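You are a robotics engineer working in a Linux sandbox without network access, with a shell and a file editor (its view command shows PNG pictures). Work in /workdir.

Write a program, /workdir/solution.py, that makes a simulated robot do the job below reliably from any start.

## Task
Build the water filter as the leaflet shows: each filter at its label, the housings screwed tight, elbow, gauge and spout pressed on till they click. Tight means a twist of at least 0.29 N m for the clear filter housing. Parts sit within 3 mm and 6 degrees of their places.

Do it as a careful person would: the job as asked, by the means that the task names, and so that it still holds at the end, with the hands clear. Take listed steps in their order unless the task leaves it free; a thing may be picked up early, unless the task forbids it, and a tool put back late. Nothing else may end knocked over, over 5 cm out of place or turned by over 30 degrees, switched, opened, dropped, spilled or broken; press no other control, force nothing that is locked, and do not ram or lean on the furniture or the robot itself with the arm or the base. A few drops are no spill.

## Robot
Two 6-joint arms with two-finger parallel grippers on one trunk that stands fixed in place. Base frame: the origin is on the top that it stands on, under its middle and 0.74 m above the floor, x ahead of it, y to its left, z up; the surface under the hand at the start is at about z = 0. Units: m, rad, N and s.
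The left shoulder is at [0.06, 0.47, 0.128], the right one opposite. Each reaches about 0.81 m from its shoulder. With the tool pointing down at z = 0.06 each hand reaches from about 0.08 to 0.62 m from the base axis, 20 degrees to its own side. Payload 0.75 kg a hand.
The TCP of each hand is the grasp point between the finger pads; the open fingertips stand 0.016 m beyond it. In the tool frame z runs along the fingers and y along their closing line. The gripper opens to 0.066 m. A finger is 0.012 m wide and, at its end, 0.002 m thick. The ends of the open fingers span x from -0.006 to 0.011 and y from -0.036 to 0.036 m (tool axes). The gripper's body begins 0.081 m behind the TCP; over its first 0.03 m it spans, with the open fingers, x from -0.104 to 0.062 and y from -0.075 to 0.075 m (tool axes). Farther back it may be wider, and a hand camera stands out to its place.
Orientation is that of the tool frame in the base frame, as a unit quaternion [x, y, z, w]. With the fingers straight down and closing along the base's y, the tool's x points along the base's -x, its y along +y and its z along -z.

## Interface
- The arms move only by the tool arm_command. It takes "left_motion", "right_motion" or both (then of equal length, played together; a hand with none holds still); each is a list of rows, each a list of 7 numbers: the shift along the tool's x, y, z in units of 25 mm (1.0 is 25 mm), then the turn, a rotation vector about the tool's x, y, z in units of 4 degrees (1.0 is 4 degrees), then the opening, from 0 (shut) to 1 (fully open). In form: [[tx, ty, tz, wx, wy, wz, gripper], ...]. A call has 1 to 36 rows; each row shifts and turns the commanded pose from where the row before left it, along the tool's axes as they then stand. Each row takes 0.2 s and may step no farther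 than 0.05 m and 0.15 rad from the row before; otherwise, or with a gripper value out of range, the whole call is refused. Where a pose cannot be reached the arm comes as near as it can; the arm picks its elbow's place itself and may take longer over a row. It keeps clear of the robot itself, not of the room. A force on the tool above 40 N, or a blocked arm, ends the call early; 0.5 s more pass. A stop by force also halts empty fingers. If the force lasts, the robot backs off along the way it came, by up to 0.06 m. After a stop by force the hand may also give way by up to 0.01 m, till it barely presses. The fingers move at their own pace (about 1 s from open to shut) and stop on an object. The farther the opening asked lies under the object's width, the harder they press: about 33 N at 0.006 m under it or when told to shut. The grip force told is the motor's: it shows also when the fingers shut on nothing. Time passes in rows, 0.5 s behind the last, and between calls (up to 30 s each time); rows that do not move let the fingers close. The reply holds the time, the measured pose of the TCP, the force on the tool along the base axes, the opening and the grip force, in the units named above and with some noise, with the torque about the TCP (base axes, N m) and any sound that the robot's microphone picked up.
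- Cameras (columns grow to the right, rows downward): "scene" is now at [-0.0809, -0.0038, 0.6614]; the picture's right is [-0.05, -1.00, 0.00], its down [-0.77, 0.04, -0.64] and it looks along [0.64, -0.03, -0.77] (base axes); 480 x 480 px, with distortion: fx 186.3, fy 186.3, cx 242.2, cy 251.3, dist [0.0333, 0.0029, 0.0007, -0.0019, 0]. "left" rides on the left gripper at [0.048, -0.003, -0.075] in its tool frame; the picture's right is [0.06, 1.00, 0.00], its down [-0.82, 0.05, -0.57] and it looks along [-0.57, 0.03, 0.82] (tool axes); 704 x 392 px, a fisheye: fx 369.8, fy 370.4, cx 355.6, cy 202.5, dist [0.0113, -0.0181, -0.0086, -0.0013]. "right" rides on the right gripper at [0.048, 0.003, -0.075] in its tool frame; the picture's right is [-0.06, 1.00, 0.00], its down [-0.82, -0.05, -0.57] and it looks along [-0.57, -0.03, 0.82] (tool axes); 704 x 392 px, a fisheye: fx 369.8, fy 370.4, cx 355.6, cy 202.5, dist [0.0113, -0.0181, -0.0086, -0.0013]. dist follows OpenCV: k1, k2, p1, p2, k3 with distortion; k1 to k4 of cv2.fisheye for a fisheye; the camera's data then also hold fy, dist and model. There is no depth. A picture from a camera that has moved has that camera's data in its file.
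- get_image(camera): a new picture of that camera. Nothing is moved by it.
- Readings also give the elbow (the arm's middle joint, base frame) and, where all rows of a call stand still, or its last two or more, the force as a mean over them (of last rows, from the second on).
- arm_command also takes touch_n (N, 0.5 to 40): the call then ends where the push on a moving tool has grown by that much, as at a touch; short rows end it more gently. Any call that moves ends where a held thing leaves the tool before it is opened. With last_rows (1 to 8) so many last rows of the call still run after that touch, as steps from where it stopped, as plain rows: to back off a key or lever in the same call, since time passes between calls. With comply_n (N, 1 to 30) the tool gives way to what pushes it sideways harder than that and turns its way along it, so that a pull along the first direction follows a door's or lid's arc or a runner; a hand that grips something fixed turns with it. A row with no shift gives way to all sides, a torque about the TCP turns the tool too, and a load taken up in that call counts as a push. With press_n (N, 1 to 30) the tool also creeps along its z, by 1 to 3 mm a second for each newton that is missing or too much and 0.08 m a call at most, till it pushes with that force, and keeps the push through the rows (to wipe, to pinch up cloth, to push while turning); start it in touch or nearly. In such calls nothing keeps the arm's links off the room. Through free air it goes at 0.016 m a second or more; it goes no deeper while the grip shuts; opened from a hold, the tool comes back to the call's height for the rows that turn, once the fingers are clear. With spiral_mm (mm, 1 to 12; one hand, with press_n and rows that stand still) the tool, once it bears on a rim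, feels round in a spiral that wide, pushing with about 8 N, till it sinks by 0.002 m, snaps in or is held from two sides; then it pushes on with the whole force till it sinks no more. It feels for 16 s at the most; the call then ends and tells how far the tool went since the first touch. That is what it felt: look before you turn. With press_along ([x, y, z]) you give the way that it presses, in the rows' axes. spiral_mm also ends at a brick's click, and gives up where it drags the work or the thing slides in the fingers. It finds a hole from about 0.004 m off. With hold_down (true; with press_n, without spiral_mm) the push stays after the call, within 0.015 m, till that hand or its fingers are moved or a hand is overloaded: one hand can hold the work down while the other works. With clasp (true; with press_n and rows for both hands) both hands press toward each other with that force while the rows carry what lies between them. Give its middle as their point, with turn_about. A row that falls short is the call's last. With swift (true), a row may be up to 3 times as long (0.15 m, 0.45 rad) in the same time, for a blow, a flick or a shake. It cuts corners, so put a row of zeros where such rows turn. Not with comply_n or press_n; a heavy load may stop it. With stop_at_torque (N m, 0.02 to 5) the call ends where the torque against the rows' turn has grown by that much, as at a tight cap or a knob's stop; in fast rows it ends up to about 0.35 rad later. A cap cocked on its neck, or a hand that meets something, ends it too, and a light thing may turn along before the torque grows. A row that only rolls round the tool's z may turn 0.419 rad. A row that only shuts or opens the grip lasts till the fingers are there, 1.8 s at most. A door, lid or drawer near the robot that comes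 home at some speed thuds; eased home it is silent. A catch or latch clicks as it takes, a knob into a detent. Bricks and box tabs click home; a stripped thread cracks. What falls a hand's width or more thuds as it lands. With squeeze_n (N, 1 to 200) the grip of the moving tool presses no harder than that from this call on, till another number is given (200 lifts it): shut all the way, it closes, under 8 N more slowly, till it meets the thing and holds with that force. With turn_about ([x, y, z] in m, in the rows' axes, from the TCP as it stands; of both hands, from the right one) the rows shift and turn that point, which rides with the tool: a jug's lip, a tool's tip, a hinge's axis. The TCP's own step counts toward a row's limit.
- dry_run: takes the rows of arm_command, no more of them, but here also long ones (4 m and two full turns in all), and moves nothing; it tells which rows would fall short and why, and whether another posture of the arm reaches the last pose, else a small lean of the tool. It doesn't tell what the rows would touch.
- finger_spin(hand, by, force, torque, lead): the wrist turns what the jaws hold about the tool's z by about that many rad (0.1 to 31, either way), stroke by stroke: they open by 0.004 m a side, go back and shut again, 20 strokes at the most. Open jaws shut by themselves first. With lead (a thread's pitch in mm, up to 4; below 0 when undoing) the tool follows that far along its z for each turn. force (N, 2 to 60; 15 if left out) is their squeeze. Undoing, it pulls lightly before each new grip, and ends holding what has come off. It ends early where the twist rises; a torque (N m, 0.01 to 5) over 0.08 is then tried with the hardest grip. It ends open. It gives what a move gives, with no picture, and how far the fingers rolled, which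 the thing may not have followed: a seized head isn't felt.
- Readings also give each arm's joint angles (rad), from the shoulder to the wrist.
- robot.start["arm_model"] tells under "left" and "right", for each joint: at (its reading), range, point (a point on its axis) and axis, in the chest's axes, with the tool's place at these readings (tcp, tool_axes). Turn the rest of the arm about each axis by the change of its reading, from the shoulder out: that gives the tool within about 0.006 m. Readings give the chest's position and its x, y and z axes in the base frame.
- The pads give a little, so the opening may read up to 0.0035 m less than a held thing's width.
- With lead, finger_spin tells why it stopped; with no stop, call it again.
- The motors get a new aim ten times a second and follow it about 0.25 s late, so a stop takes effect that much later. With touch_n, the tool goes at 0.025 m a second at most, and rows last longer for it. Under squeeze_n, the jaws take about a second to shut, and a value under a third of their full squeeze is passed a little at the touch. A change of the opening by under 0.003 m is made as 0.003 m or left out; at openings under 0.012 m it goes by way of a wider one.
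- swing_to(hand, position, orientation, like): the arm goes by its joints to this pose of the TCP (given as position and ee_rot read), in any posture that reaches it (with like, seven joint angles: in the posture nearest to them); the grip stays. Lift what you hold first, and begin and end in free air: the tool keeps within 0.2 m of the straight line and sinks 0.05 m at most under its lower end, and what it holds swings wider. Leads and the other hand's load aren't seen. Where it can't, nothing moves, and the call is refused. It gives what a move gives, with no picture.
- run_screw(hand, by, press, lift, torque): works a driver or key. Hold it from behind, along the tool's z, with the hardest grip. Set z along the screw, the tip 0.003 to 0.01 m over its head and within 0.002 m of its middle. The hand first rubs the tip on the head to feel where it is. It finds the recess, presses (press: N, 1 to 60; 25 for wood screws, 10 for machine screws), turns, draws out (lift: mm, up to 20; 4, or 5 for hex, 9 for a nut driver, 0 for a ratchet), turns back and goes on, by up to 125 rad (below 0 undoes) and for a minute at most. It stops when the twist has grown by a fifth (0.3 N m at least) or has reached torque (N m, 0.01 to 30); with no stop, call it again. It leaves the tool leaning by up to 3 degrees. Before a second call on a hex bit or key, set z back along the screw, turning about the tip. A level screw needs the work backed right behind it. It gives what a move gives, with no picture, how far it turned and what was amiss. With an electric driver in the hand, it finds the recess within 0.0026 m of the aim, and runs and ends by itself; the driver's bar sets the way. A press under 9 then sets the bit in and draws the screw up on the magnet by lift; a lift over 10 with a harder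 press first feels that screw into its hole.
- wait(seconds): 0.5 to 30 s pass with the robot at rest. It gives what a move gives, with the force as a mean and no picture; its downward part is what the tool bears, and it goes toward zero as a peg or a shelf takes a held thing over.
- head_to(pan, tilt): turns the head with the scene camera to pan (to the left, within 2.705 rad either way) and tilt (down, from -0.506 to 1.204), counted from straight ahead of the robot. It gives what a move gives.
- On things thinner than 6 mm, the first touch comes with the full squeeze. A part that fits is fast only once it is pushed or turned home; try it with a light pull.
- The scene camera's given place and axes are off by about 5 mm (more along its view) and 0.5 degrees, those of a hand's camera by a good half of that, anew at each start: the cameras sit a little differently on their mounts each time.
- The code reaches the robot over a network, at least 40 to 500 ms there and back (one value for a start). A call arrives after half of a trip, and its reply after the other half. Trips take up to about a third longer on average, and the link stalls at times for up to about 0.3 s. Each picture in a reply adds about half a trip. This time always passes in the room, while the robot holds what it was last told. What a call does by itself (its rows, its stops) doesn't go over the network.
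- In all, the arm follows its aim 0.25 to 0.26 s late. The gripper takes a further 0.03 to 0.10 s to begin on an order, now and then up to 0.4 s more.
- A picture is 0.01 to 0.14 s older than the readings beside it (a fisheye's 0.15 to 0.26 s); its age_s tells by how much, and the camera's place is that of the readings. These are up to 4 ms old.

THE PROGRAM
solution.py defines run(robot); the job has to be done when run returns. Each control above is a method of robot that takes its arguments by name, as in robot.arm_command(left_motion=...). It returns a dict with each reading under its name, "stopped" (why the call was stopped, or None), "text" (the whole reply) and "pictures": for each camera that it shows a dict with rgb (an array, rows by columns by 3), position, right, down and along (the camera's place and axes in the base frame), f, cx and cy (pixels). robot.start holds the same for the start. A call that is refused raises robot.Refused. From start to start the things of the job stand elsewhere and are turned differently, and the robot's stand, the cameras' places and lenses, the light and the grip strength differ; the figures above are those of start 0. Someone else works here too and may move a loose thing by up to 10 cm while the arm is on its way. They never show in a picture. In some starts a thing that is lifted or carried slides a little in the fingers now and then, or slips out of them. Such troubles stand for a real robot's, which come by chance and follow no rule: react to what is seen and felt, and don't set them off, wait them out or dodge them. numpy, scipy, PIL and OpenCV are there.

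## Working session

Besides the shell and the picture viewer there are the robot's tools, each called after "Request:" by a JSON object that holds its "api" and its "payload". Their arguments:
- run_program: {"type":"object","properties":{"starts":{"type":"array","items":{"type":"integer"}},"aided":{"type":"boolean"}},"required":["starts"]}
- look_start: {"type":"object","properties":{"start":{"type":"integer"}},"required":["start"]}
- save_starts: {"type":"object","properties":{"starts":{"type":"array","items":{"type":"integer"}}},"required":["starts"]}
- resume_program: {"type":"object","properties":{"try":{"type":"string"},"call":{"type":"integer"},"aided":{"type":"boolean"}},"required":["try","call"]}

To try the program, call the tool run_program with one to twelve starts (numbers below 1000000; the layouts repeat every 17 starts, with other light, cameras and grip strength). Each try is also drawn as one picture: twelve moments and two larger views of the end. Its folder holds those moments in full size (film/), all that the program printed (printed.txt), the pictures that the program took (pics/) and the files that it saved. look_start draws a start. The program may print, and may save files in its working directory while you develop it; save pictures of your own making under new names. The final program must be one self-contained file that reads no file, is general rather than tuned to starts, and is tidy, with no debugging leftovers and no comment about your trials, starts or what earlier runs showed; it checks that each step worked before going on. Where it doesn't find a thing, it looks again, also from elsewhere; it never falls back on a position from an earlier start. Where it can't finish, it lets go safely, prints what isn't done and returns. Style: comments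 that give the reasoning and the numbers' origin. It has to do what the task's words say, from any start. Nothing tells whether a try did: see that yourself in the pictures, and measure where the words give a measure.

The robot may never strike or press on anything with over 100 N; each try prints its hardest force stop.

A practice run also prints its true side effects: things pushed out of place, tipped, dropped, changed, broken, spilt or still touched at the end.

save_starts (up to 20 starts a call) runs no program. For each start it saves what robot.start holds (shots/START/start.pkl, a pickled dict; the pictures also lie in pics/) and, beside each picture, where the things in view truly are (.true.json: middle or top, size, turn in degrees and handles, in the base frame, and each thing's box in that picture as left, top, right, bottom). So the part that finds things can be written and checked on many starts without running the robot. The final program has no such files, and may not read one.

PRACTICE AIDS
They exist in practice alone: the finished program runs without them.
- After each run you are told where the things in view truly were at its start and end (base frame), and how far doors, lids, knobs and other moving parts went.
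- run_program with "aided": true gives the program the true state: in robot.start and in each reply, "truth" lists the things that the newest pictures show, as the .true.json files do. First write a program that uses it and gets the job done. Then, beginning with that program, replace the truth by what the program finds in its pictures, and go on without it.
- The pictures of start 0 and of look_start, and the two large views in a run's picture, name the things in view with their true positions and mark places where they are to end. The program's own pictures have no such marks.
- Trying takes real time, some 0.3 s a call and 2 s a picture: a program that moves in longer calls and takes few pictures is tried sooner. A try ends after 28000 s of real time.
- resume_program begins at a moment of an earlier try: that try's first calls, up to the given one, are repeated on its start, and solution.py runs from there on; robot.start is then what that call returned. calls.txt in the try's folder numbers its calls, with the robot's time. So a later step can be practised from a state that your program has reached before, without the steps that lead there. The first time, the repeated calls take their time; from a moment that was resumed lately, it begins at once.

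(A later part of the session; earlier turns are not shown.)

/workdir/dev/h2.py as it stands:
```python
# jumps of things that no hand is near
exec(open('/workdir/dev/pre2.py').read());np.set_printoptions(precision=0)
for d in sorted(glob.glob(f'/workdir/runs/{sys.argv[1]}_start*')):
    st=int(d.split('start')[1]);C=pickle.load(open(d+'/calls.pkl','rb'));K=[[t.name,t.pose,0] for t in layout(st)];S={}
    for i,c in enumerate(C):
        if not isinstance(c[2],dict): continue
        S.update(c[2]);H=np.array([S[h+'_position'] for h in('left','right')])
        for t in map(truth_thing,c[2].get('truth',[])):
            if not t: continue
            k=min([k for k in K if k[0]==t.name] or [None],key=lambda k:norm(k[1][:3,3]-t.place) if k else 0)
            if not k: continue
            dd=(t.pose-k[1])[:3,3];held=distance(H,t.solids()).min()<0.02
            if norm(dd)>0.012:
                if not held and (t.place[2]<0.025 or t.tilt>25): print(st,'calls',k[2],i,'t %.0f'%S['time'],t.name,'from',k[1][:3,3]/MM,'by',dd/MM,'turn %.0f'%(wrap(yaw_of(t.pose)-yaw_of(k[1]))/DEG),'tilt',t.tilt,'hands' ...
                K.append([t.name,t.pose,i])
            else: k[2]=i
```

```bash
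cd /workdir && export OMP_NUM_THREADS=1 OPENBLAS_NUM_THREADS=1; python3 dev/h1.py 020 | cut -c1-150 | head -40;  python3 dev/h2.py 020 | cut -c1-150 | head -40
```

```text
18 call 260 -> 261 rows 19 sediment moved [ 3.3 -1.5  0.7] at [324.9 111.9  91. ] tilt 1 1 gap 37.2 30.6 
18 call 312 -> 313 rows 14 carbon moved [2.9 4.  1. ] at [357.6  23.5  99. ] tilt 0 1 gap 37.2 30.8 
18 call 369 -> 370 rows 17 housing moved [-0.4  5.  -3.5] at [324.8 108.9 176. ] tilt 1 1 gap 53.6 30.4 
18 call 441 -> 442 rows 17 housing moved [-2.7  1.3 -3.4] at [355.6  21.5 180. ] tilt 0 3 gap 54.0 30.4 
18 call 442 -> 445 rows 6 housing moved [ 3.6 -3.2 -0.5] at [358.6  22.4 151. ] tilt 3 1 gap 54.0 30.9 
18 call 519 -> 520 rows 28 housing moved [-3.9  2.5 -2.9] at [160.3   0.2  20. ] tilt 1 0 gap 53.6 30.8 
18 call 607 -> 608 rows 3 housing moved [-0.7 -4.6 -0. ] at [386.4 -62.   38. ] tilt 0 0 gap 53.2 16.2 
18 call 623 -> 624 rows 31 elbow moved [-1.2  6.1 -1.2] at [313.5 191.7  73. ] tilt 0 8 gap 12.5 30.9 
18 call 705 -> 706 rows 27 gauge moved [3.  5.4 0.8] at [266.7 171.7  68. ] tilt 1 2 gap 37.2 30.7 
18 call 761 -> 762 rows 36 spout moved [18.2 13.9 11. ] at [ 422.3 -139.7  100.8] tilt 4 9 gap 8.0 31.0 
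18 call 762 -> 763 rows 4 spout moved [-21.4 -13.9 -13.5] at [ 411.4 -140.6   79.1] tilt 9 1 gap 8.0 30.4 
19 call 205 -> 206 rows 14 carbon moved [-3.6 -2.5 -0.4] at [301.3 -38.4  96. ] tilt 0 0 gap 37.7 32.8 
19 call 353 -> 354 rows 22 housing moved [-2.1 -3.4 -2.3] at [307.3 -38.4 182. ] tilt 1 1 gap 53.6 32.2 
19 call 452 -> 453 rows 36 housing moved [ 13.  -21.7  -8. ] at [467.3  44.6 178. ] tilt 0 28 gap 53.6 33.0 
19 call 453 -> 454 rows 10 housing moved [-1.8 25.4 -6. ] at [390.6 -60.3 173. ] tilt 28 2 gap 53.6 32.1 
19 call 533 -> 534 rows 3 housing moved [-3.5  1.5  1.3] at [392.5 -56.3  38. ] tilt 0 0 gap 52.2 16.0 
19 call 534 -> 535 rows 3 housing moved [-5.   4.7  0.4] at [392.5 -56.3  38. ] tilt 0 0 gap 48.5 19.3 
19 call 535 -> 536 rows 3 housing moved [-4.5  4.   0.1] at [392.5 -54.3  39. ] tilt 0 2 gap 45.1 23.8 
19 call 536 -> 537 rows 3 housing moved [-3.5  3.8 -0.8] at [393.4 -48.3  40. ] tilt 2 5 gap 40.3 32.4 
19 call 537 -> 538 rows 3 housing moved [-4.4  8.7  2.6] at [396.3 -35.3  43. ] tilt 5 12 gap 0.0 26.0 stopped in row 3 (right hand): the held thing l
19 call 556 -> 557 rows 9 housing moved [-10.1  17.1   3.7] at [392.5 -55.3  38. ] tilt 0 0 gap 47.4 11.9 stopped in row 9 (right hand): the held thin
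19 call 573 -> 574 rows 3 housing moved [-3.5  5.6  0.5] at [392.5 -55.3  38. ] tilt 0 0 gap 50.7 25.9 
19 call 574 -> 575 rows 3 housing moved [-3.6  4.  -0.5] at [392.5 -52.3  39. ] tilt 0 2 gap 46.2 31.9 
19 call 603 -> 604 rows 26 elbow moved [-0.4 -4.3 -0.9] at [138.5  15.9  76. ] tilt 0 1 gap 16.6 33.2 
19 call 657 -> 658 rows 22 gauge moved [ 0.2 -4.9 -1.4] at [130.2 -34.5  79. ] tilt 0 1 gap 38.5 33.3 
19 call 694 -> 695 rows 36 spout moved [46.8 39.9 17.3] at [499.5 -76.5 132.2] tilt 4 18 gap 7.4 33.1 
19 call 695 -> 696 rows 6 spout moved [-33.3 -28.7 -32.6] at [478.5 -75.8  74.7] tilt 18 2 gap 7.4 33.3 
21 call 1054 -> 1055 rows 6 carbon moved [-4.2  4.3 -0. ] at [290.8  16.6  93. ] tilt 8 1 gap 37.6 32.8 
21 call 1084 -> 1085 rows 7 carbon moved [-2.9  4.1 -0.5] at [290.8  17.6  94. ] tilt 6 1 gap 37.6 32.8 
21 call 1239 -> 1240 rows 3 housing moved [ 5.9 -1.6  0.7] at [361.3  74.2  38. ] tilt 0 0 gap 53.8 16.0 
21 call 1329 -> 1330 rows 3 housing moved [-4.9  0.   0.3] at [291.8  16.6  38. ] tilt 0 0 gap 53.8 16.4 
21 call 1330 -> 1331 rows 3 housing moved [-6.8  0.7  0.3] at [290.8  17.6  39. ] tilt 0 1 gap 51.2 19.6 
21 call 1354 -> 1355 rows 36 housing moved [ 2.4 -3.2  9.1] at [223.4 -46.  191. ] tilt 1 2 gap 54.1 32.9 
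21 call 1355 -> 1356 rows 2 housing moved [ -1.8   2.  -10.4] at [221.3 -43.  178. ] tilt 2 1 gap 54.1 32.8 
21 call 1446 -> 1447 rows 25 elbow moved [-4.   3.   0.5] at [432.  117.1  79. ] tilt 1 1 gap 16.2 33.0 
21 call 1503 -> 1504 rows 11 elbow moved [-3.2  0.4  1.8] at [429.7 124.7  39. ] tilt 5 9 gap 13.5 33.0 
21 call 1504 -> 1507 rows 3 elbow moved [-8.2  8.4 -2.5] at [432.2 122.5  38. ] tilt 9 7 gap 12.9 33.1 
21 call 1507 -> 1510 rows 3 elbow moved [ 6.4 -2.2 -1.7] at [428.8 122.7  45. ] tilt 7 7 gap 12.9 33.1 
21 call 1510 -> 1513 rows 3 elbow moved [ 1.1 -2.7  2.4] at [428.8 123.7  41. ] tilt 7 9 gap 12.5 32.9 
21 call 1629 -> 1630 rows 30 gauge moved [-0.6 -5.9 -0.5] at [119.8  18.1  27. ] tilt 0 1 gap 38.6 33.0 
19 calls 537 538 t 745 base from [298. -42.   0.] by [2. 8. 9.] turn 0 tilt 12 hands [310. 172.]
19 calls 581 582 t 803 elbow from [ 291. -383.    4.] by [43. 47.  0.] turn -14 tilt 0 hands [525.  86.]
19 calls 583 584 t 806 elbow from [ 334. -336.    4.] by [25. 26.  0.] turn 0 tilt 0 hands [848. 104.]
19 calls 692 693 t 945 grey tray from [ 385. -330.    0.] by [ 1. -3. 13.] turn -1 tilt 7 hands [541. 127.]
21 calls 838 839 t 1190 ring from [292.  12.  54.] by [ 0. -9. -8.] turn 23 tilt 26 hands [ 18. 159.]
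21 calls 1695 1696 t 2640 spout from [ 143. -128.   79.] by [20. -7. -7.] turn 7 tilt 26 hands [169.  76.]
21 calls 1696 1739 t 2742 spout from [ 163. -135.   71.] by [ 82. 137.  46.] turn -141 tilt 115 hands [655. 105.]
22 calls 660 661 t 1205 spout from [ 387. -364.   27.] by [ 42. 274.  80.] turn -144 tilt 29 hands [402. 260.]
29 calls 119 132 t 192 ring from [285.  -4.  63.] by [  2.  15. -17.] turn -3 tilt 26 hands [ 79. 213.]
30 calls 131 153 t 246 ring from [350.  14.  71.] by [ -3.   1. -25.] turn 6 tilt 26 hands [ 83. 196.]
33 calls 425 428 t 644 housing from [442. 379.   4.] by [-7. 17.  0.] turn 2 tilt 0 hands [243. 568.]
```

```bash
cd /workdir; ls; wc -l src/*; cat /tmp/rp.txt; ls runs | tail -20; ps aux | grep python | head
```

```text
__pycache__
build.sh
dev
mkexp.sh
pics
runs
shots
solution.py
src
src_old
start0
summ.py
   86 src/10_geom.py
  279 src/20_shapes.py
  253 src/25_vision.py
  311 src/30_arm.py
  163 src/40_room.py
  327 src/50_lookout.py
  266 src/55_hands.py
  219 src/60_job.py
 1904 total
020 18 85 788 788
020 19 74 764 764
020 21 171 1768 1768
020 22 71 685 685
020 24 85 839 839
020 25 90 863 863
020 26 84 813 813
020 27 84 835 835
020 29 69 604 604
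020 30 140 1325 1325
020 31 116 1111 1111
020 33 88 794 794
018_start5
018_start7
018_start8
018_start9
019_start0
019_start11
019_start3
019_start6
020_start18
020_start19
020_start21
020_start22
020_start24
020_start25
020_start26
020_start27
020_start29
020_start30
020_start31
020_start33
agent     8835  0.0  0.0   4320  2652 ?        S    18:58   0:00 grep python
```

```bash
cd /workdir; cat src/60_job.py
```

```text
# ------------------------------------------------------------------ the job

LEAD = 3 * MM / (2 * np.pi)                            # of the housings' thread, for each radian
THREAD, HOME = 47, 38                                  # a housing's foot on the thread, and on its ring
TIGHT = 0.29                                           # N m, from the task
FRICTION = 0.08                                        # N m: the most that the wrist's own adds to that
TRIES = 8


class Job(Hands):
    """The leaflet's steps. Each goes on from how things stand, so it can be tried again."""

    def askew(self, thing):
        return 0.0 if thing.kind.round else yaw_of(self.on_base(thing))

    def check(self, thing, spot, height):
        """A part has to sit within 3 mm and 6 degrees; the pictures tell it to about 0.5 mm."""
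        pose = self.on_base(thing)
        off = max(norm(pose[:2, 3] / MM - spot), pose[2, 3] / MM - height)
        LOG("  check", thing.name, pose[:3, 3] / MM - [*spot, height], "lean %.1f" % (lean_of(pose) / DEG))  #DEV
        return off < 2.5 and lean_of(pose) < 5 * DEG

    def seat_ring(self, ring, spot):
        """The finger inside the ring can't pass the socket, so the ring is let go just over it.
        It mostly sticks on the way down, tilted; then the open fingers push it home."""
        ring.home = spot, PLATE + 6
        for _ in range(5):
            if ring in self.mounted:
                across_slope = np.abs(AROUND[:, :3, 0] @ self.on_base(ring)[:3, 2])
                arm = self.reach_over(ring, (*spot, SOCKET + 6), 50.5 * MM, 15 * across_slope)
                down = (PLATE + 3) * MM - apply(inverse(self.base.pose) @ arm.tool, [TIPS])[0, 2]
                arm.creep(shift(z=down) @ arm.tool, TIPS, 2 * MM, step=6 * MM, firm=14)
                arm.line(shift(z=20 * MM) @ arm.tool, 7 * MM)
            else:
                arm = self.deliver(ring, [PIN + 3, SOCKET + 2], SOCKET + 2)
            self.release(arm)
            ring.pose = self.seat(spot, PLATE)
            self.inspect(ring, arm, spread(2, 6, 10, 1), [self.seat(*ring.home)])
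            if self.check(ring, spot, PLATE):
                return
            if norm(self.on_base(ring)[:2, 3] / MM - spot) > 8:
                self.mounted.discard(ring)
        raise Trouble("the ring doesn't lie flat round its socket")

    def seat_filter(self, thing, spot):
        thing.home = spot, SOCKET
        if thing not in self.mounted or not self.check(thing, *thing.home):
            self.mounted.discard(thing)
            arm = self.deliver(thing, [PIN + 4], SOCKET)
            self.release(arm)
            self.inspect(thing, arm, IN_HAND / 2)
        if not self.check(thing, *thing.home):
            raise Trouble("the filter doesn't sit on its pin")

    def screw_on(self, housing, spot):
        """Three turns clockwise take a housing from the thread's start down to its ring."""
        housing.home = spot, THREAD
        if housing not in self.mounted:
            self.release(self.deliver(housing, [SOCKET + 105, SOCKET + 4], THREAD))
        housing.pose = self.seat(spot, np.clip(self.on_base(housing)[2, 3] / MM, HOME, THREAD))
        arm, grip, stroke = self.plan_turn(housing, -6 * np.pi)
        self.grasp(arm, housing, grip, stroke)
        start, axis = arm.tool, housing.place
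        to_go = np.clip(self.on_base(housing)[2, 3] / MM - HOME, 0, THREAD - HOME) * MM / LEAD
        tight = False
        for turned in np.arange(0, to_go + 4 * np.pi, -stroke):
            if turned:
                arm.jaws(OPEN)
                arm.follow(arm.arc(axis, -stroke)[1:])
                arm.creep(shift(z=-LEAD * min(turned, to_go)) @ start, height=3 * MM)
            tight = self.turn_down(arm, axis, stroke, to_go - turned - 1.5)    # 0.7 mm to spare
            LOG("  stroke %.1f of %.1f" % (turned - stroke, to_go), (arm.tool - start)[:3, 3] / MM)  #DEV
            if tight:
                break
        self.release(arm)
        housing.pose = self.seat(spot, HOME)
        self.inspect(housing, arm, spread(1, 3, 1, 1), [self.seat(*housing.home)])
        if not (self.check(housing, spot, HOME) and tight):
            raise Trouble("the housing isn't down tight on its ring")
        collar = put(shift(*np.r_[spot, HOME] * MM), COLLAR)          # stands in for the hidden socket
        self.base.kind.edges = np.vstack([self.base.kind.edges, collar])

    @staticmethod
    def turn_down(arm, axis, stroke, free):
        """One stroke; beyond the angle that is surely free it goes by quarter radians, to feel the
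        twist. (A stop on torque comes late and then turns back.) Gives whether it got well over tight.
        The squeeze is so light that the fingers slip before the thread is harmed."""
        path = arm.arc(axis, stroke)
        quarters = np.maximum(np.linspace(0, -stroke, len(path))[1:] - free, 0) // 0.25
        squeeze = 14
        arm.jaws(0, squeeze_n=squeeze)
        for piece in np.split(path[1:], np.flatnonzero(np.diff(quarters)) + 1):
            arm.play([arm.bearing_down(q, axis, 5) for q in piece], 2, squeeze_n=squeeze)
            twist = arm.twist()
            LOG("    twist %.2f" % twist, len(piece), squeeze, arm.reading("wrist_force"), arm.reading("moment") * 100, arm.reading("gripper_force"))  #DEV
            if twist > TIGHT + 2 * FRICTION:
                break
            squeeze += 4 * bool(twist > 3 * FRICTION)
        arm.play(piece[-1:])
        return twist > TIGHT + 2 * FRICTION

    def press_on(self, fitting, spot):
        """A fitting turns on its nipple until it has clicked, and not after. So it is pressed in
        the grip that has turned it right; if that slips, the shut fingers press on its top."""
        fitting.home = spot, PLATE + 2
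        for _ in range(8):
            if self.link.clicked and abs(self.askew(fitting)) < 4.5 * DEG:
                return
            arm = self.take_and_turn(fitting)
            if abs(self.askew(fitting)) < 3 * DEG:
                self.press(arm, fitting.place, (16 if fitting.kind is SPOUT else 5) * MM)
            self.let_go(arm, fitting)
            if not self.link.clicked and fitting.kind is not SPOUT and abs(self.askew(fitting)) < 3.5 * DEG:
                arm = self.reach_over(fitting, (*spot, PLATE + fitting.kind.height / MM + 4), 0)
                self.press(arm, fitting.place, 12 * MM)
                self.let_go(arm, fitting)
        raise Trouble(f"the {fitting.name} didn't click on straight")

    def let_go(self, arm, fitting):
        self.release(arm)
        if fitting.kind is SPOUT:
            self.watch(arm, fitting, fitting.place)
        seated = self.seat(fitting.home[0], PLATE) @ turn("z", self.askew(fitting))
        self.inspect(fitting, arm, LET_GO, [seated])

    def take_and_turn(self, fitting):
        """Put a fitting on its nipple or take hold of it there, and turn it as nearly right as
        this grip allows. One that has clicked on askew is pulled off first. Gives the arm."""
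        if fitting in self.mounted:
            arm, grip, stroke = self.plan_turn(fitting, -self.askew(fitting))
            self.grasp(arm, fitting, grip, stroke)
            if self.link.clicked and abs(self.askew(fitting)) > 4.5 * DEG:
                arm.line(shift(z=1.4 * LIFT) @ arm.tool, 4 * MM)
                if self.link.clicked:
                    raise Trouble(f"the {fitting.name} doesn't come off")
                self.mounted.discard(fitting)
        if fitting not in self.mounted:
            arm, stroke = self.deliver(fitting, [NIPPLE + 4], PLATE + 2), 0
        for again in range(4):
            if abs(stroke) > 1.5 * DEG and not self.link.clicked:
                arm.follow(arm.arc(fitting.place, stroke)[1:], 2)
            if fitting.kind is SPOUT and not again:
                drawn_back = arm.solids(arm.joints_near(arm.tool @ BACK))
                self.watch(self.other(arm), fitting, fitting.place, drawn_back)
            self.inspect(fitting, arm, IN_HAND)
            stroke = -self.askew(fitting)
            if not 1.5 * DEG < abs(stroke) < 10 * DEG:
                break
        return arm

    def recover(self):
        """After a trouble: keep what is carried, let go of the rest, and find what is astray."""
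        for arm in self.arms:
            thing = arm.held
            loose = thing and thing not in self.mounted
            if loose and abs(arm.reading("finger_gap") - thing.kind.widths[arm.grip[0]]) < 3 * MM:
                self.astray.discard(thing)
                arm.line(shift(z=LIFT) @ arm.tool, 7 * MM)
            elif thing or arm.gap < OPEN:
                if loose:
                    self.astray.add(thing)
                arm.jaws(min(arm.reading("finger_gap") + 10 * MM, OPEN))
                self.release(arm)
        while self.astray:
            self.find_again(self.astray.pop())

    def steps(self):
        yield "find base, trays and leaflet", self.overview, ()
        yield "calibrate the arms", self.calibrate, ()
        yield "find the parts", self.survey, ()
        for name, step, things in (("ring", self.seat_ring, self.rings),
                                   ("filter", self.seat_filter, self.filters),
                                   ("housing", self.screw_on, self.housings)):
            for number, (thing, spot) in enumerate(zip(things, SOCKETS), 1):
                yield f"{name} {number}", step, (thing, spot)
        for fitting, spot in zip(self.fittings, NIPPLES):
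            yield fitting.name, self.press_on, (fitting, spot)

    def attempt(self, name, step, arguments):
        self.link.clicked = False
        for arm in self.arms:
            arm.shunned = []
        for _ in range(TRIES):
            LOG("STEP", name, _)  #DEV
            try:
                self.recover()
                step(*arguments)
                return True
            except Trouble as trouble:
                print(f"{name}: {trouble}")
                LOG("TROUBLE", trouble)  #DEV
                for arm in self.arms:
                    arm.shunned.append(arm.goal)
        return False

    def withdraw(self):
        """Put back what is still held, and take the hands clear."""
        for arm in sorted(self.arms, key=lambda arm: not arm.held):
            try:
                if arm.held and arm.held not in self.mounted:
                    self.set_down(arm, arm.held.stood)
                elif arm.gap < OPEN:
                    self.release(arm)
                self.park(arm)
            except Trouble as trouble:
                print(f"withdrawing: {trouble}")


def run(robot):
    job = Job(robot)
    steps = job.steps()
    for step in steps:
        if not job.attempt(*step):
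            print("Not done:", ", ".join(name for name, _, _ in (step, *steps)))
            break
    else:
        print("The water filter is built.")
    job.withdraw()
```

```bash
cd /workdir; cat src/55_hands.py src/50_lookout.py
```

```text
# ------------------------------------------------------------------ handling

BACK = shift(z=-45 * MM)                               # from a grip to where the hand looks at it
LIFT = 25 * MM                                         # frees a part of its rails, peg or pin
TIPS = (5.5 * MM, 0, TIP)                              # where the fingers' ends press
IN_HAND = spread(2, 2, 2, 3)                           # how a part may have settled in the grip
LET_GO = spread(2, 2, 3.5, 3)                          # and on its seat, where it has some play


def cheapest(costs, what):
    costs = np.array(costs)
    if not np.isfinite(costs.min()):
        raise Trouble(f"no way to {what}")
    return np.unravel_index(costs.argmin(), costs.shape)


class Hands(Lookout):
    """Gripping, carrying, turning and pressing. A grip is (index of Kind.grips, side)."""

    # ---- choosing grips

    def tool_costs(self, arm, tools, gap, solids, rise=0.0):
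        """What it costs to be at these poses, so far above them, and drawn back from them."""
        postures = [arm.joints_for(shift(z=z) @ tools) for z in {0.0, rise}]
        cost = np.max([self.effort(arm, q) for q in postures], 0)
        cost = self.crowd(cost, arm, postures, solids, gap)
        return self.crowd(cost, arm, [arm.joints_near(tools @ BACK)], solids, OPEN)

    def grip_costs(self, arm, thing, pose, rise=0.0, solids=()):
        """By grip and by turn about its axis, for the part at a pose."""
        solids, grips = self.solids(thing) + list(solids), thing.kind.grips.copy()
        if arm.held is thing:
            grips[arm.grip[0]] = inverse(arm.hold @ AROUND[arm.grip[1]])
        return np.array([self.tool_costs(arm, pose @ AROUND @ grip, gap, solids, rise)
                         for grip, gap in zip(grips, thing.kind.gaps)])

    def takeover_costs(self, thing, pose):
        """The same for the free hand, while the other holds the part at a pose in the air."""
        holder = self.holder(thing)
        hand = holder.solids(holder.joints_near(pose @ inverse(holder.hold)))
        return self.grip_costs(self.other(holder), thing, pose, 0.0, hand)

    def relay_spots(self, thing):
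        """Where a part can change hands: on free table, or in the air if it can't stand."""
        if thing.kind is SPOUT:
            return [shift(x, 0, 0.2) for x in (0.25, 0.35)]
        spots = lattice(np.arange(0.1, 0.5, 0.02), span_of(0.16, 0.02), [0.0])
        room = distance(spots + 0.02 * UP, self.solids(thing)[1:], 0.1)
        far = np.max([norm(spots - arm.shoulder * [1, 1, 0]) for arm in self.arms], 0)
        inside = np.any([(np.abs(apply(inverse(tray.pose), spots)) < [0.14, 0.11, 1]).all(1)
                         for tray in self.trays], 0)
        free = (room > 0.04) & ~inside
        return distinct(shift(*spots[free][np.argsort((far - room)[free])].T), 0.07, 3)

    def plan_carry(self, thing, seat, rise):
        """The first leg of a part's cheapest way to its seat: the arm, its grip, where it takes
        the part (None for the seat), and turned by how many steps. Costs are by grip, turn, side."""
        kind, holder = thing.kind, self.holder(thing)
        turned = (np.arange(24)[:, None] + kind.sides) % 24
        awkward = kind.awkward[:, None, None]
        # A fitting that is put on askew has to be turned on its nipple afterwards.
        askew = np.abs(wrap(np.arange(24) * AZIMUTH_STEP))[:, None] * 1.5 * (not kind.round)
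        take, give, ways = {}, {}, []
        for arm in self.arms:
            costs = np.full((len(kind.grips), 24), np.inf)
            if arm is holder:
                costs[arm.grip] = 0
            elif not holder:
                costs = self.grip_costs(arm, thing, thing.pose, LIFT)
            elif kind is SPOUT:
                costs = self.takeover_costs(thing, thing.pose)
            take[arm] = costs[:, turned[:1]] + awkward
            give[arm] = self.grip_costs(arm, thing, seat, rise)[:, turned] + askew
            ways.append((take[arm] + give[arm], arm, None))
        if min(way[0].min() for way in ways) > 12:
            for spot in self.relay_spots(thing):
                there = {arm: self.grip_costs(arm, thing, spot, LIFT)[:, turned] for arm in self.arms}
                if holder and kind is SPOUT:
                    for steps in np.flatnonzero(np.isfinite(take[holder] + there[holder]).any((0, 2))):
                        costs = self.takeover_costs(thing, spot @ AROUND[steps])
                        there[self.other(holder)][:, steps] = costs[:, kind.sides]
                for first, second in itertools.product(self.arms, self.arms):
                    if first is not second or kind is not SPOUT:
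                        onward = there[second] + awkward + give[second].min(1, keepdims=True)
                        ways.append((take[first] + there[first] + 6 + onward.min((0, 2))[:, None],
                                     first, spot))
        way, grip, steps, side = cheapest([way[0] for way in ways], f"carry the {thing.name}")
        LOG(" plan", thing.name, ways[way][1].side, "grip", grip, kind.sides[side], "turn", steps, "" if way < 2 else "RELAY %s" % (ways[way][2][:3, 3] / MM), np.array([way[0].min() for way in ways]))  #DEV
        return ways[way][1], (grip, kind.sides[side]), ways[way][2], steps

    def plan_turn(self, thing, angle):
        """The arm and grip for turning a part where it stands, and how far one stroke goes."""
        kind, steps = thing.kind, round(abs(angle) / AZIMUTH_STEP)
        made = np.arange(min(steps, 23) + 1)
        runs = (kind.sides[:, None] + made * (1 if angle > 0 else -1)) % 24
        strokes, ways = np.r_[np.inf if steps else 1, steps / made[1:]], []
        for arm in self.arms:
            costs = self.grip_costs(arm, thing, thing.pose)[:, runs]
            q = arm.joints_near(thing.pose @ AROUND @ kind.grips[:, None])[:, runs]
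            costs[..., 1:][np.abs(np.diff(q, axis=2)).max(-1) > 0.7] = np.inf     # a joint's end
            ways.append(np.maximum.accumulate(costs, 2) + (kind.awkward + 2 * kind.tilted)[:, None, None]
                        + (0.5 if kind.round else 3) * strokes)
        arm, grip, side, made = cheapest(ways, f"turn the {thing.name}")
        stroke = angle if made == steps else np.copysign(made * AZIMUTH_STEP, angle)
        LOG(" plan turn", thing.name, self.arms[arm].side, "grip", grip, kind.sides[side], "stroke %.0f of %.0f" % (stroke / DEG, angle / DEG), np.min(ways, (1, 2, 3)))  #DEV
        return self.arms[arm], (grip, kind.sides[side]), stroke

    # ---- taking hold and letting go

    def watch(self, arm, thing, place, coming=()):
        """Have a hand look at a place on the base from the side; a housing comes there from high up.
        Once the spout stands there, look from above: its neck tells how it is turned."""
        heights = [SOCKET + 4] + [195] * (thing.kind is HOUSING)
        marks, elevation = np.r_[place[:2], 0] + lattice([-15, 15], [-15, 15], heights) * MM, 32
        if thing.kind is SPOUT and thing in self.mounted:
            marks, elevation = apply(thing.pose, np.array([(0, 0, 20), *NECK[::8]]) * MM), 60
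        self.face(arm, marks, 0.25 if thing.kind is HOUSING else 0.19, elevation, subject=thing, coming=coming)

    def arrive(self, arm, thing, tools, place=None):
        """Go to the first of the poses that the hand is to take. The other hand keeps clear of
        them all; given a place on the base, it watches that."""
        postures, other = arm.joints_near(np.array(tools)), self.other(arm)
        coming = [solid for q in postures for solid in arm.burdened(q)]
        if place is not None:
            self.watch(other, thing, place, coming)
        if other.held is not thing:
            self.make_room(arm, postures)
        self.go(arm, postures[0])
        if place is not None and not other.sees(place):
            self.watch(other, thing, place, coming)

    def come_to(self, arm, thing, tools):
        """Stop short of the first of these poses, and look at the part."""
        mounted = thing in self.mounted
        self.arrive(arm, thing, [*tools @ BACK, *tools], thing.place if mounted else None)
        self.inspect(thing, arm, LET_GO if mounted else spread(3, 2, thing.kind.lean, 4))

    def grasp(self, arm, thing, grip, stroke=0.0):
        """Take hold of a part, with room to turn it by stroke."""
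        kind, (index, side) = thing.kind, grip
        on_part = AROUND[side] @ kind.grips[index]
        turns = turn("z", np.linspace(0, stroke, int(np.ceil(abs(stroke) / 0.6)) + 1))
        self.come_to(arm, thing, thing.pose @ turns @ on_part)
        tool = thing.pose @ on_part
        if kind.gaps[index] < OPEN:
            arm.jaws(kind.gaps[index])
        arm.line(shift(z=2 * MM) @ tool @ shift(z=-28 * MM))
        arm.line(shift(z=2 * MM) @ tool, 7 * MM)
        if arm.creep(tool) > 3 * MM:
            raise Trouble(f"the fingers met something on their way to the {thing.name}")
        gap = arm.jaws(0, squeeze_n=200)
        LOG("  gripped gap %.1f" % (gap / MM), arm.reading("gripper_force"), arm.reading("wrist_force"))  #DEV
        if abs(gap - kind.widths[index]) > 3 * MM:
            self.astray.add(thing)
            raise Trouble(f"the fingers didn't close on the {thing.name}")
        giver = self.holder(thing)
        arm.held, arm.hold, arm.grip = thing, inverse(arm.tool) @ thing.pose, grip
        if giver:
            self.release(giver)

    @staticmethod
    def release(arm):
        """Open only as far as there is room, and draw back to where the camera sees the part."""
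        if arm.held:
            gap, arm.held = arm.held.kind.gaps[arm.grip[0]], None
            arm.jaws(gap)
        arm.line(arm.tool @ BACK, 10 * MM)
        arm.jaws(OPEN)

    # ---- carrying

    def inspect_load(self, arm, loose=IN_HAND):
        self.inspect(arm.held, arm, loose, shift(z=-SLIDE * np.arange(1, 4) / 3) @ arm.held.pose)

    def set_down(self, arm, pose):
        thing = arm.held
        self.arrive(arm, thing, [shift(z=LIFT) @ pose @ inverse(arm.hold), pose @ inverse(arm.hold)])
        self.inspect_load(arm)
        arm.creep(shift(z=6 * MM) @ pose @ inverse(arm.hold), across=2 * MM, height=2 * MM)
        arm.creep(shift(z=-2 * MM) @ pose @ inverse(arm.hold), across=4 * MM, step=3 * MM)
        self.release(arm)

    def pick_up(self, thing, seat, rise):
        """Get a part into a hand that can put it on its seat, coming from rise above it.
        Gives the arm, and by how many steps the part will be turned there."""
        for _ in range(5):
            arm, grip, relay, steps = self.plan_carry(thing, seat, rise)
            holder = self.holder(thing)
            if arm is not holder:
                self.grasp(arm, thing, grip)
            if not holder:
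                thing.stood = thing.pose
                arm.line(shift(z=LIFT) @ arm.tool, 7 * MM)
            if relay is None:
                return arm, steps
            if thing.kind is not SPOUT:
                self.set_down(arm, relay @ AROUND[steps])
            elif arm is holder:                        # only now is the hand's own room planned for
                self.arrive(arm, thing, [relay @ AROUND[steps] @ inverse(arm.hold)])
        raise Trouble(f"the {thing.name} didn't get within reach of its place")

    def deliver(self, thing, stations, depth):
        """Take a part to its spot on the base and let it down to depth. It is lined up by sight at
        each of the stations, heights just over where it has to fit (all in mm). Gives the arm."""
        def seat(height, steps=0):
            return self.seat(thing.home[0], height) @ AROUND[steps]

        def tool(height):
            return seat(height, steps) @ inverse(arm.hold)

        def sink(height, edge):
            short = arm.creep(tool(height), arm.hold[:3, 3], 3 * MM, step=5 * MM) / MM
            return short < max((edge - height) / 2, 3)

        arm, steps = self.pick_up(thing, seat(depth), (stations[0] + 10 - depth) * MM)
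        self.arrive(arm, thing, [shift(z=SLIDE) @ tool(stations[0]), tool(depth), tool(depth) @ BACK],
                    seat(PLATE)[:3, 3])
        self.inspect_load(arm)
        for station in stations:
            for _ in range(3):
                arm.creep(tool(station), arm.hold[:3, 3], across=0.6 * MM)
                self.inspect_load(arm, IN_HAND / 2)
                miss = thing.place - seat(station)[:3, 3]
                LOG("  station", station, "miss", miss / MM)  #DEV
                if norm(miss[:2]) < 1 * MM and abs(miss[2]) < 2.5 * MM:
                    break
            below = depth if station == stations[-1] else station - 9
            if not sink(below, station - 4):
                arm.feel_for_hole()
                if not sink(below, station - 4):
                    raise Trouble(f"the {thing.name} caught on an edge")
        self.mounted.add(thing)
        return arm

    # ---- pressing

    def reach_over(self, thing, point, gap, costs=0):
        """Bring the fingertips, gap apart, to a point over a part (mm on the base).
        costs: by the hand's azimuth on the base. Gives the arm and the tool's pose."""
        touches = (shift(*np.multiply(point, MM)) @ AROUND
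                   @ np.array([[pinch((0, 0, 0), 0, tilt, pad=TIPS)] for tilt in TILTS]))
        solids = self.solids(thing, self.base)
        arm, tilt, side = cheapest(
            [self.tool_costs(arm, self.base.pose @ touches, gap, solids, -15 * MM)
             + TILTS[:, None] / 20 + costs for arm in self.arms], f"press on the {thing.name}")
        arm, touch = self.arms[arm], touches[tilt, side]
        LOG(" reach over", thing.name, arm.side, tilt, side)  #DEV
        self.come_to(arm, thing, (self.base.pose @ touch)[None])
        arm.jaws(gap)
        arm.line(shift(z=3 * MM) @ self.base.pose @ touch, 10 * MM)
        arm.creep(self.base.pose @ touch, TIPS, 0.8 * MM, 2 * MM)
        return arm

    def press(self, arm, point, give):
        """Bear down harder and harder till it clicks, or till the fingers have slid by give.
        Push fits take 24 N at most, and a reading of 40 N would stop the arm."""
        start = arm.tool
        for force in range(6, 32, 3):
            sunk = (start - arm.tool)[2, 3]
            if self.link.clicked or sunk > give or norm(arm.reading("wrist_force")) > 34:
                break
            arm.play([arm.bearing_down(arm.joints_near(shift(z=-sunk) @ start), point, force)], 2)
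            LOG("    press", force, (arm.tool - start)[:3, 3] / MM, arm.reading("wrist_force"))  #DEV
        arm.play([arm.q])

# ------------------------------------------------------------------ finding things

# How large an arm's errors are likely to be (see Arm), from the robot's description.
LIKELY_ERRORS = np.array([20, 15, 15, 50, 40, 15, 8, 8, 3, 7, 7, 7, 4, 4, 4, 6, 6, 3]) / 1000
# Views of the base that between them move every joint: the point looked at along the base (m),
< truncated lines 272-324 >
...es)
            merit = result.evidence - 4 * np.log1p(norm(difference(thing.pose, prior) / loose) ** 2 / 6)
            merit -= 2 * any(prior is pose for pose in expected[1:])
            if merit > best:
                best, chosen = merit, (result, thing.pose)
        result, thing.pose = chosen
        return result

    # ---- the large things, and the arms' errors

    def overview(self):
        """Base, trays and leaflet, to about a centimetre, from the scene camera."""
        for arm in self.arms:
            self.park(arm)
        picture = self.link.call("get_image", camera="scene")["pictures"]["scene"]
        views = [View(picture, camera_pose(picture))]
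        spots = shift(*lattice(np.arange(0.1, 0.6, 0.006), span_of(0.4, 0.006)).T)
        sockets = best_poses(BASE.core, spots, views, 6 * MM, 20)
        choices = {self.base: (sockets[:, None] @ turn("z", span_of(np.pi, 0.09))).reshape(-1, 4, 4)}
        for thing, x, y in zip([*self.trays, self.leaflet], (0.35, 0.35, 0.6), (0.35, -0.35, 0)):
            grid = lattice(x + span_of(0.15, 0.01), y + span_of(0.2, 0.01), span_of(0.35, 0.07))
            choices[thing] = shift(*grid.T[:2]) @ turn("z", grid[:, 2])
        for thing, poses in choices.items():
            guesses = best_poses(thing.kind.edges, poses, views, 8 * MM, 3)
            if thing is self.base:
                guesses = (guesses[:, None] @ MIX_UPS).reshape(-1, 4, 4)
            share = self.best_fit(thing, guesses, spread(10, 0.01, 0.01, 3), views, (3, 2)).share
            SEEN("overview", thing, share)  #DEV
            if share < 0.3:
                thing.pose = None
                raise Trouble(f"the {thing.name} isn't in sight")
        self.unseen = [box((-125, 125), (-105, 105), (0, TALLEST), tray.pose) for tray in self.trays]

    def calibrate(self):
        """Find both arms' errors from views of the base, whose shape is known."""
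        sightings, colours, first = [], [], self.base.pose
        for arm, outward in zip(self.arms, (1, -1)):
            bearing = np.arctan2(*(self.base.place - arm.shoulder)[1::-1]) / DEG
            seen = 0
            for along, span, elevation, azimuth, roll in CALIBRATION_VIEWS:
                marks = apply(self.base.pose, [(along, 0, PIN * MM)])
                if self.face(arm, marks, span, elevation, bearing - outward * azimuth,
                             outward * roll, self.base):
                    view, guess = self.look(arm), self.base.pose
                    share, _, covariance, _ = self.find_base(view, (0.11, 0.04, 0.025)[min(seen, 2)])
                    SEEN("calibration", self.base, share)  #DEV
                    if share > 0.45:
                        seen += 1
                        covariance += np.diag(spread(0.3, 0.3, 0.08, 0.08) ** 2)   # the arm's play
                        sightings.append((arm, arm.q, inverse(view.pose) @ self.base.pose,
                                          np.linalg.cholesky(inverse(covariance)).T))
                        labels = apply(self.base.pose, np.c_[LABELS, [PLATE] * 3] * MM)
                        colours.append(self.colours_at(labels, view))
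                        self.explain(sightings, first)
                    else:
                        self.base.pose = guess
            if seen < 5:
                raise Trouble(f"the {arm.side} hand's camera didn't find the base")
            self.park(arm)
        self.labels = np.nanmedian(colours, 0)
        for thing in (*self.trays, self.leaflet):      # the scene camera misplaced these alike
            thing.pose = shift(*(self.base.pose - first)[:3, 3]) @ thing.pose
        SEEN("calibrated", self.base)  #DEV
        LOG("labels", self.labels.round().tolist())  #DEV

    def find_base(self, view, half, yaw=0.09):
        steps = span_of(half, 0.004)
        poses = nudge(self.base.pose, lattice(steps, steps, [0], [0], [0], span_of(yaw, 0.03)))
        guesses = distinct(best_poses(BASE.edges, poses, [view], 4 * MM, 600), half / 4, 5)
        self.best_fit(self.base, guesses, spread(10, 10, 3, 3), [view], (14, 10, 6))
        return self.best_fit(self.base, [self.base.pose], spread(10, 10, 3, 3), [view], (4, 3))

    def explain(self, sightings, first):
        """Set the arms' errors and the base's place so that all sightings agree."""
        likely = np.r_[LIKELY_ERRORS, LIKELY_ERRORS, 0.015, 0.015, 0.03]

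        def misfit(values):
            self.arms[0].errors, self.arms[1].errors, (x, y, yaw) = np.split(values * likely, [18, 36])
            self.base.pose = nudge(first, [x, y, 0, 0, 0, yaw])
            misses = [values]
            for arm, q, base, weight in sightings:
                misses.append(weight @ difference(arm.tool_at(q) @ arm.eye() @ base, self.base.pose))
            return np.concatenate(misses)

        values = np.zeros(len(likely))
        for _ in range(3):
            misses = misfit(values)
            slopes = np.transpose([misfit(step) - misses for step in values + 1e-4 * np.eye(39)]) / 1e-4
            values = values - np.linalg.lstsq(slopes, misses, rcond=None)[0]
        worst = np.abs(misfit(values)).max()
        LOG("  misfit %.1f" % worst, norm(misfit(values)[39:].reshape(-1, 6)).round(1))  #DEV
        if worst > 10:
            misfit(0 * values)
            raise Trouble("the views of the base disagree; it may have been moved")

    def colours_at(self, points, view):
        """NaN for points that are hidden."""
        pixels = view.project(points)[None]
        screens = view.screens + [solid for thing in self.things for solid in thing.solids()]
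        shown = (sample(view.clear, pixels)[0] > 0) & in_sight(points, view.pose[:3, 3], screens)
        return np.where(shown[:, None], sample(view.colour, pixels)[0], np.nan)

    # ---- the parts

    def views_round(self, arm, place, turned=0):
        """Three steep views of a place, so that nothing stays hidden behind a neighbour."""
        bearing = np.arctan2(*(place - arm.shoulder)[1::-1]) / DEG
        return [self.look(arm) for azimuth in np.sign(arm.shoulder[1]) * np.array([95, 0, -95])
                if self.face(arm, [[*place[:2], 0.03]], 0.32, 68, bearing + azimuth + turned)]

    def masked(self, views, thing):
        """The views, less what the tall parts in front of a thing hide."""
        return [view.without(skin([solid]) for other in self.filters + self.housings
                             if other is not thing for solid in other.solids(opaque=True))
                for view in views]

    def search(self, thing, views, place, half):
        """Look for a part round a place, where no other is known to be. Gives whether it's found,
        and then moves the cameras so that they agree on it."""
        kind, last, masked = thing.kind, thing.pose, self.masked(views, thing)
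        heights = [FLOOR / 2 * MM] + [RAILS * MM] * (kind is RING)
        spots = lattice(place[0] + span_of(half, 0.004), place[1] + span_of(half, 0.004), heights)
        spots[distance(spots, self.base.solids()) < 0, 2] = PLATE * MM
        for other in self.things:
            if other is not thing and other.pose is not None and other not in self.trays:
                spots = spots[norm(spots[:, :2] - other.place[:2]) > 0.028]
        poses, results = best_poses(kind.core, shift(*spots.T), masked, 3 * MM, 400), []
        if not kind.round:
            poses = (poses[:, None] @ AROUND).reshape(-1, 4, 4)
            poses = best_poses(kind.edges, poses, masked, 3 * MM, 600)
        poses, height, lean = distinct(poses, 0.015, 7), 1, kind.lean
        if thing.home:                                 # it may have fallen onto its place, or an edge
            poses, height, lean = [*poses, self.seat(*thing.home)], 4, 6
        for pose in poses:
            thing.pose = home_in(kind.core, pose, masked, spread(2, height, lean, 0), (2.5, 1.5))
            if not kind.round:
                thing.pose = home_in(kind.edges, best_turn(kind, thing.pose, masked), masked,
                                     spread(1, 1, lean / 2, 4), (2.5, 1.5))
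            share, _, _, cameras = fit([(thing, thing.pose, spread(3, 2, lean, 4))], views,
                                       self.things, (4, 3, 2))
            contrast = score(kind.edges, thing.pose[None], map(View.at, masked, cameras), 1.5 * MM)[0]
            results.append((share * contrast, thing.pose, cameras))
        merit, thing.pose, cameras = max(results, key=lambda result: result[0])
        SEEN("search", thing, merit)  #DEV
        if merit < 0.27:                               # a part gives 0.32 to 0.85, clutter under 0.25
            thing.pose = last
            return False
        views[:] = map(View.at, views, cameras)
        return True

    def find(self, arm, lot, place):
        """Find these parts round a place; those not seen are sought from elsewhere, more widely."""
        self.park(self.other(arm))
        seen = []
        for turned, half in ((0, 0.14), (35, 0.2), (-35, 0.26)):
            views = self.views_round(arm, place, turned)
            lot = [thing for thing in lot if not (views and self.search(thing, views, place, half))]
            seen += views
            if not lot:
                return seen
        raise Trouble(f"the {lot[0].name} wasn't found")

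    def find_again(self, thing):
        """Find a thing that has been moved, or has fallen."""
        arm = min(self.arms, key=lambda arm: norm(arm.shoulder - thing.place) + bool(arm.held))
        if thing is not self.base:
            self.find(arm, [thing], thing.place)
            self.mounted.discard(thing)
            off = thing.place - self.seat(*thing.home)[:3, 3]
            if norm(off[:2]) < 6 * MM and off[2] < 10 * MM:
                self.mounted.add(thing)
        elif self.face(arm, [thing.place + PIN * MM * UP], 0.33, 68, subject=thing):
            old = thing.pose
            share = self.find_base(self.look(arm), 0.11, 0.3).share
            new, thing.pose = thing.pose, old
            SEEN("again", thing, share)  #DEV
            if share > 0.45:
                self.move_base(on_table(new))

    def survey(self):
        """Find every part, tall ones first, and put the filters in the order of the labels."""
        for thing in self.things[4:]:
            thing.pose = None
        views = self.find(self.arms[1], self.filters + self.fittings[::-1], self.trays[1].place)
        colours = [self.filter_colour(thing, views) for thing in self.filters]
        order = dict(zip(by_colour(self.labels), by_colour(colours)))
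        self.filters = [self.filters[order[socket]] for socket in range(len(SOCKETS))]
        LOG("colours", np.round(colours).tolist(), order)  #DEV
        self.find(self.arms[0], self.housings + self.rings, self.trays[0].place)
        self.unseen = []

    def filter_colour(self, thing, views):
        """The colour of its wall, where that faces a camera."""
        colours = []
        for view in views:
            toward = view.pose[:2, 3] - thing.place[:2]
            if norm(toward) > 0.05:
                points = thing.place + lattice(*unit(toward)[:, None] * 19, range(30, 90, 10)) * MM
                colours += list(self.colours_at(points, view))
        if np.isnan(colours).all():
            raise Trouble("a filter's colour doesn't show")
        return np.nanmedian(colours, 0)

    # ---- close looks

    def register(self, views):
        """Put the base where the first view that shows it has it, and the others in line with that."""
        old, seen = self.base.pose, {}
        for view in views:
            edges = visible_edges(self.base, view, self.things)
            if len(edges) > 20:
                guesses = old, home_in(edges, on_table(old), [view], LEFT_OVER, (3, 1.5))
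                share = self.best_fit(self.base, guesses, LEFT_OVER, [view], (7, 4, 3), [on_table(old)]).share
                SEEN("    register %d" % len(edges), self.base, share)  #DEV
                if share > 0.45:
                    seen[view] = self.base.pose
                self.base.pose = old
        if not seen:
            self.astray.add(self.base)
            raise Trouble("the base isn't where it was")
        self.move_base(next(iter(seen.values())))
        return [view.at(self.base.pose @ inverse(seen.get(view, self.base.pose)) @ view.pose)
                for view in views]

    def move_base(self, pose):
        for thing in self.mounted - {arm.held for arm in self.arms}:
            thing.pose = pose @ self.on_base(thing)
        self.base.pose = pose

    def seat(self, spot, height):
        return self.base.pose @ shift(*np.r_[spot, height] * MM)

    def on_base(self, thing):
        return inverse(self.base.pose) @ thing.pose

    def inspect(self, thing, arm, loose, or_at=()):
        """Measure a part that is close before a hand's camera, within about loose of where it is
        thought to be, or of one of these other poses. Over the base, that is measured along with
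        it, so that the arms' errors drop out; there the other camera helps, if it looks that way."""
        views, below = [self.look(arm)], np.r_[thing.place[:2], PLATE * MM]
        over_base = distance(below, self.base.solids()) < 5 * MM
        if over_base:
            if self.other(arm).sees(below):
                views.append(self.look(self.other(arm)))
            views = self.register(views)
        expected = [thing.pose, *or_at]
        for loose in (loose, 2.5 * loose):
            guesses = [home_in(thing.kind.edges, pose, views, loose, (4, 2.5, 1.5)) for pose in expected]
            share = self.best_fit(thing, expected + guesses, loose, views, (7, 4, 3), expected).share
            if not thing.kind.round:                   # a fit finds its turn only from 4 degrees off
                free = not self.holder(thing) and thing.kind is not SPOUT
                loose = loose * [1, 1, 1, 1, 1, 3 if free else 1]
                guesses = [best_turn(thing.kind, thing.pose, views),
                           *thing.pose @ turn("z", span_of(30 * free, 5) * DEG)]
                share = self.best_fit(thing, guesses, loose, views, (4, 3), expected).share
            if over_base and share > 0.3:
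                old, prior = self.base.pose, nearest(expected, thing.pose, loose)
                share = fit([(thing, prior, loose), (self.base, on_table(old), LEFT_OVER)],
                            views, self.things, (5, 3), LEFT_OVER).share
                found, base, self.base.pose = thing.pose, self.base.pose, old
                self.move_base(base)
                thing.pose = found
            SEEN("   inspect %d" % len(views), thing, share, self.base)  #DEV
            if share > 0.42:
                if arm.held is thing:
                    arm.hold = inverse(arm.tool) @ thing.pose
                return
        thing.pose = expected[0]
        self.astray.add(thing)
        raise Trouble(f"the {thing.name} isn't where it should be")
```

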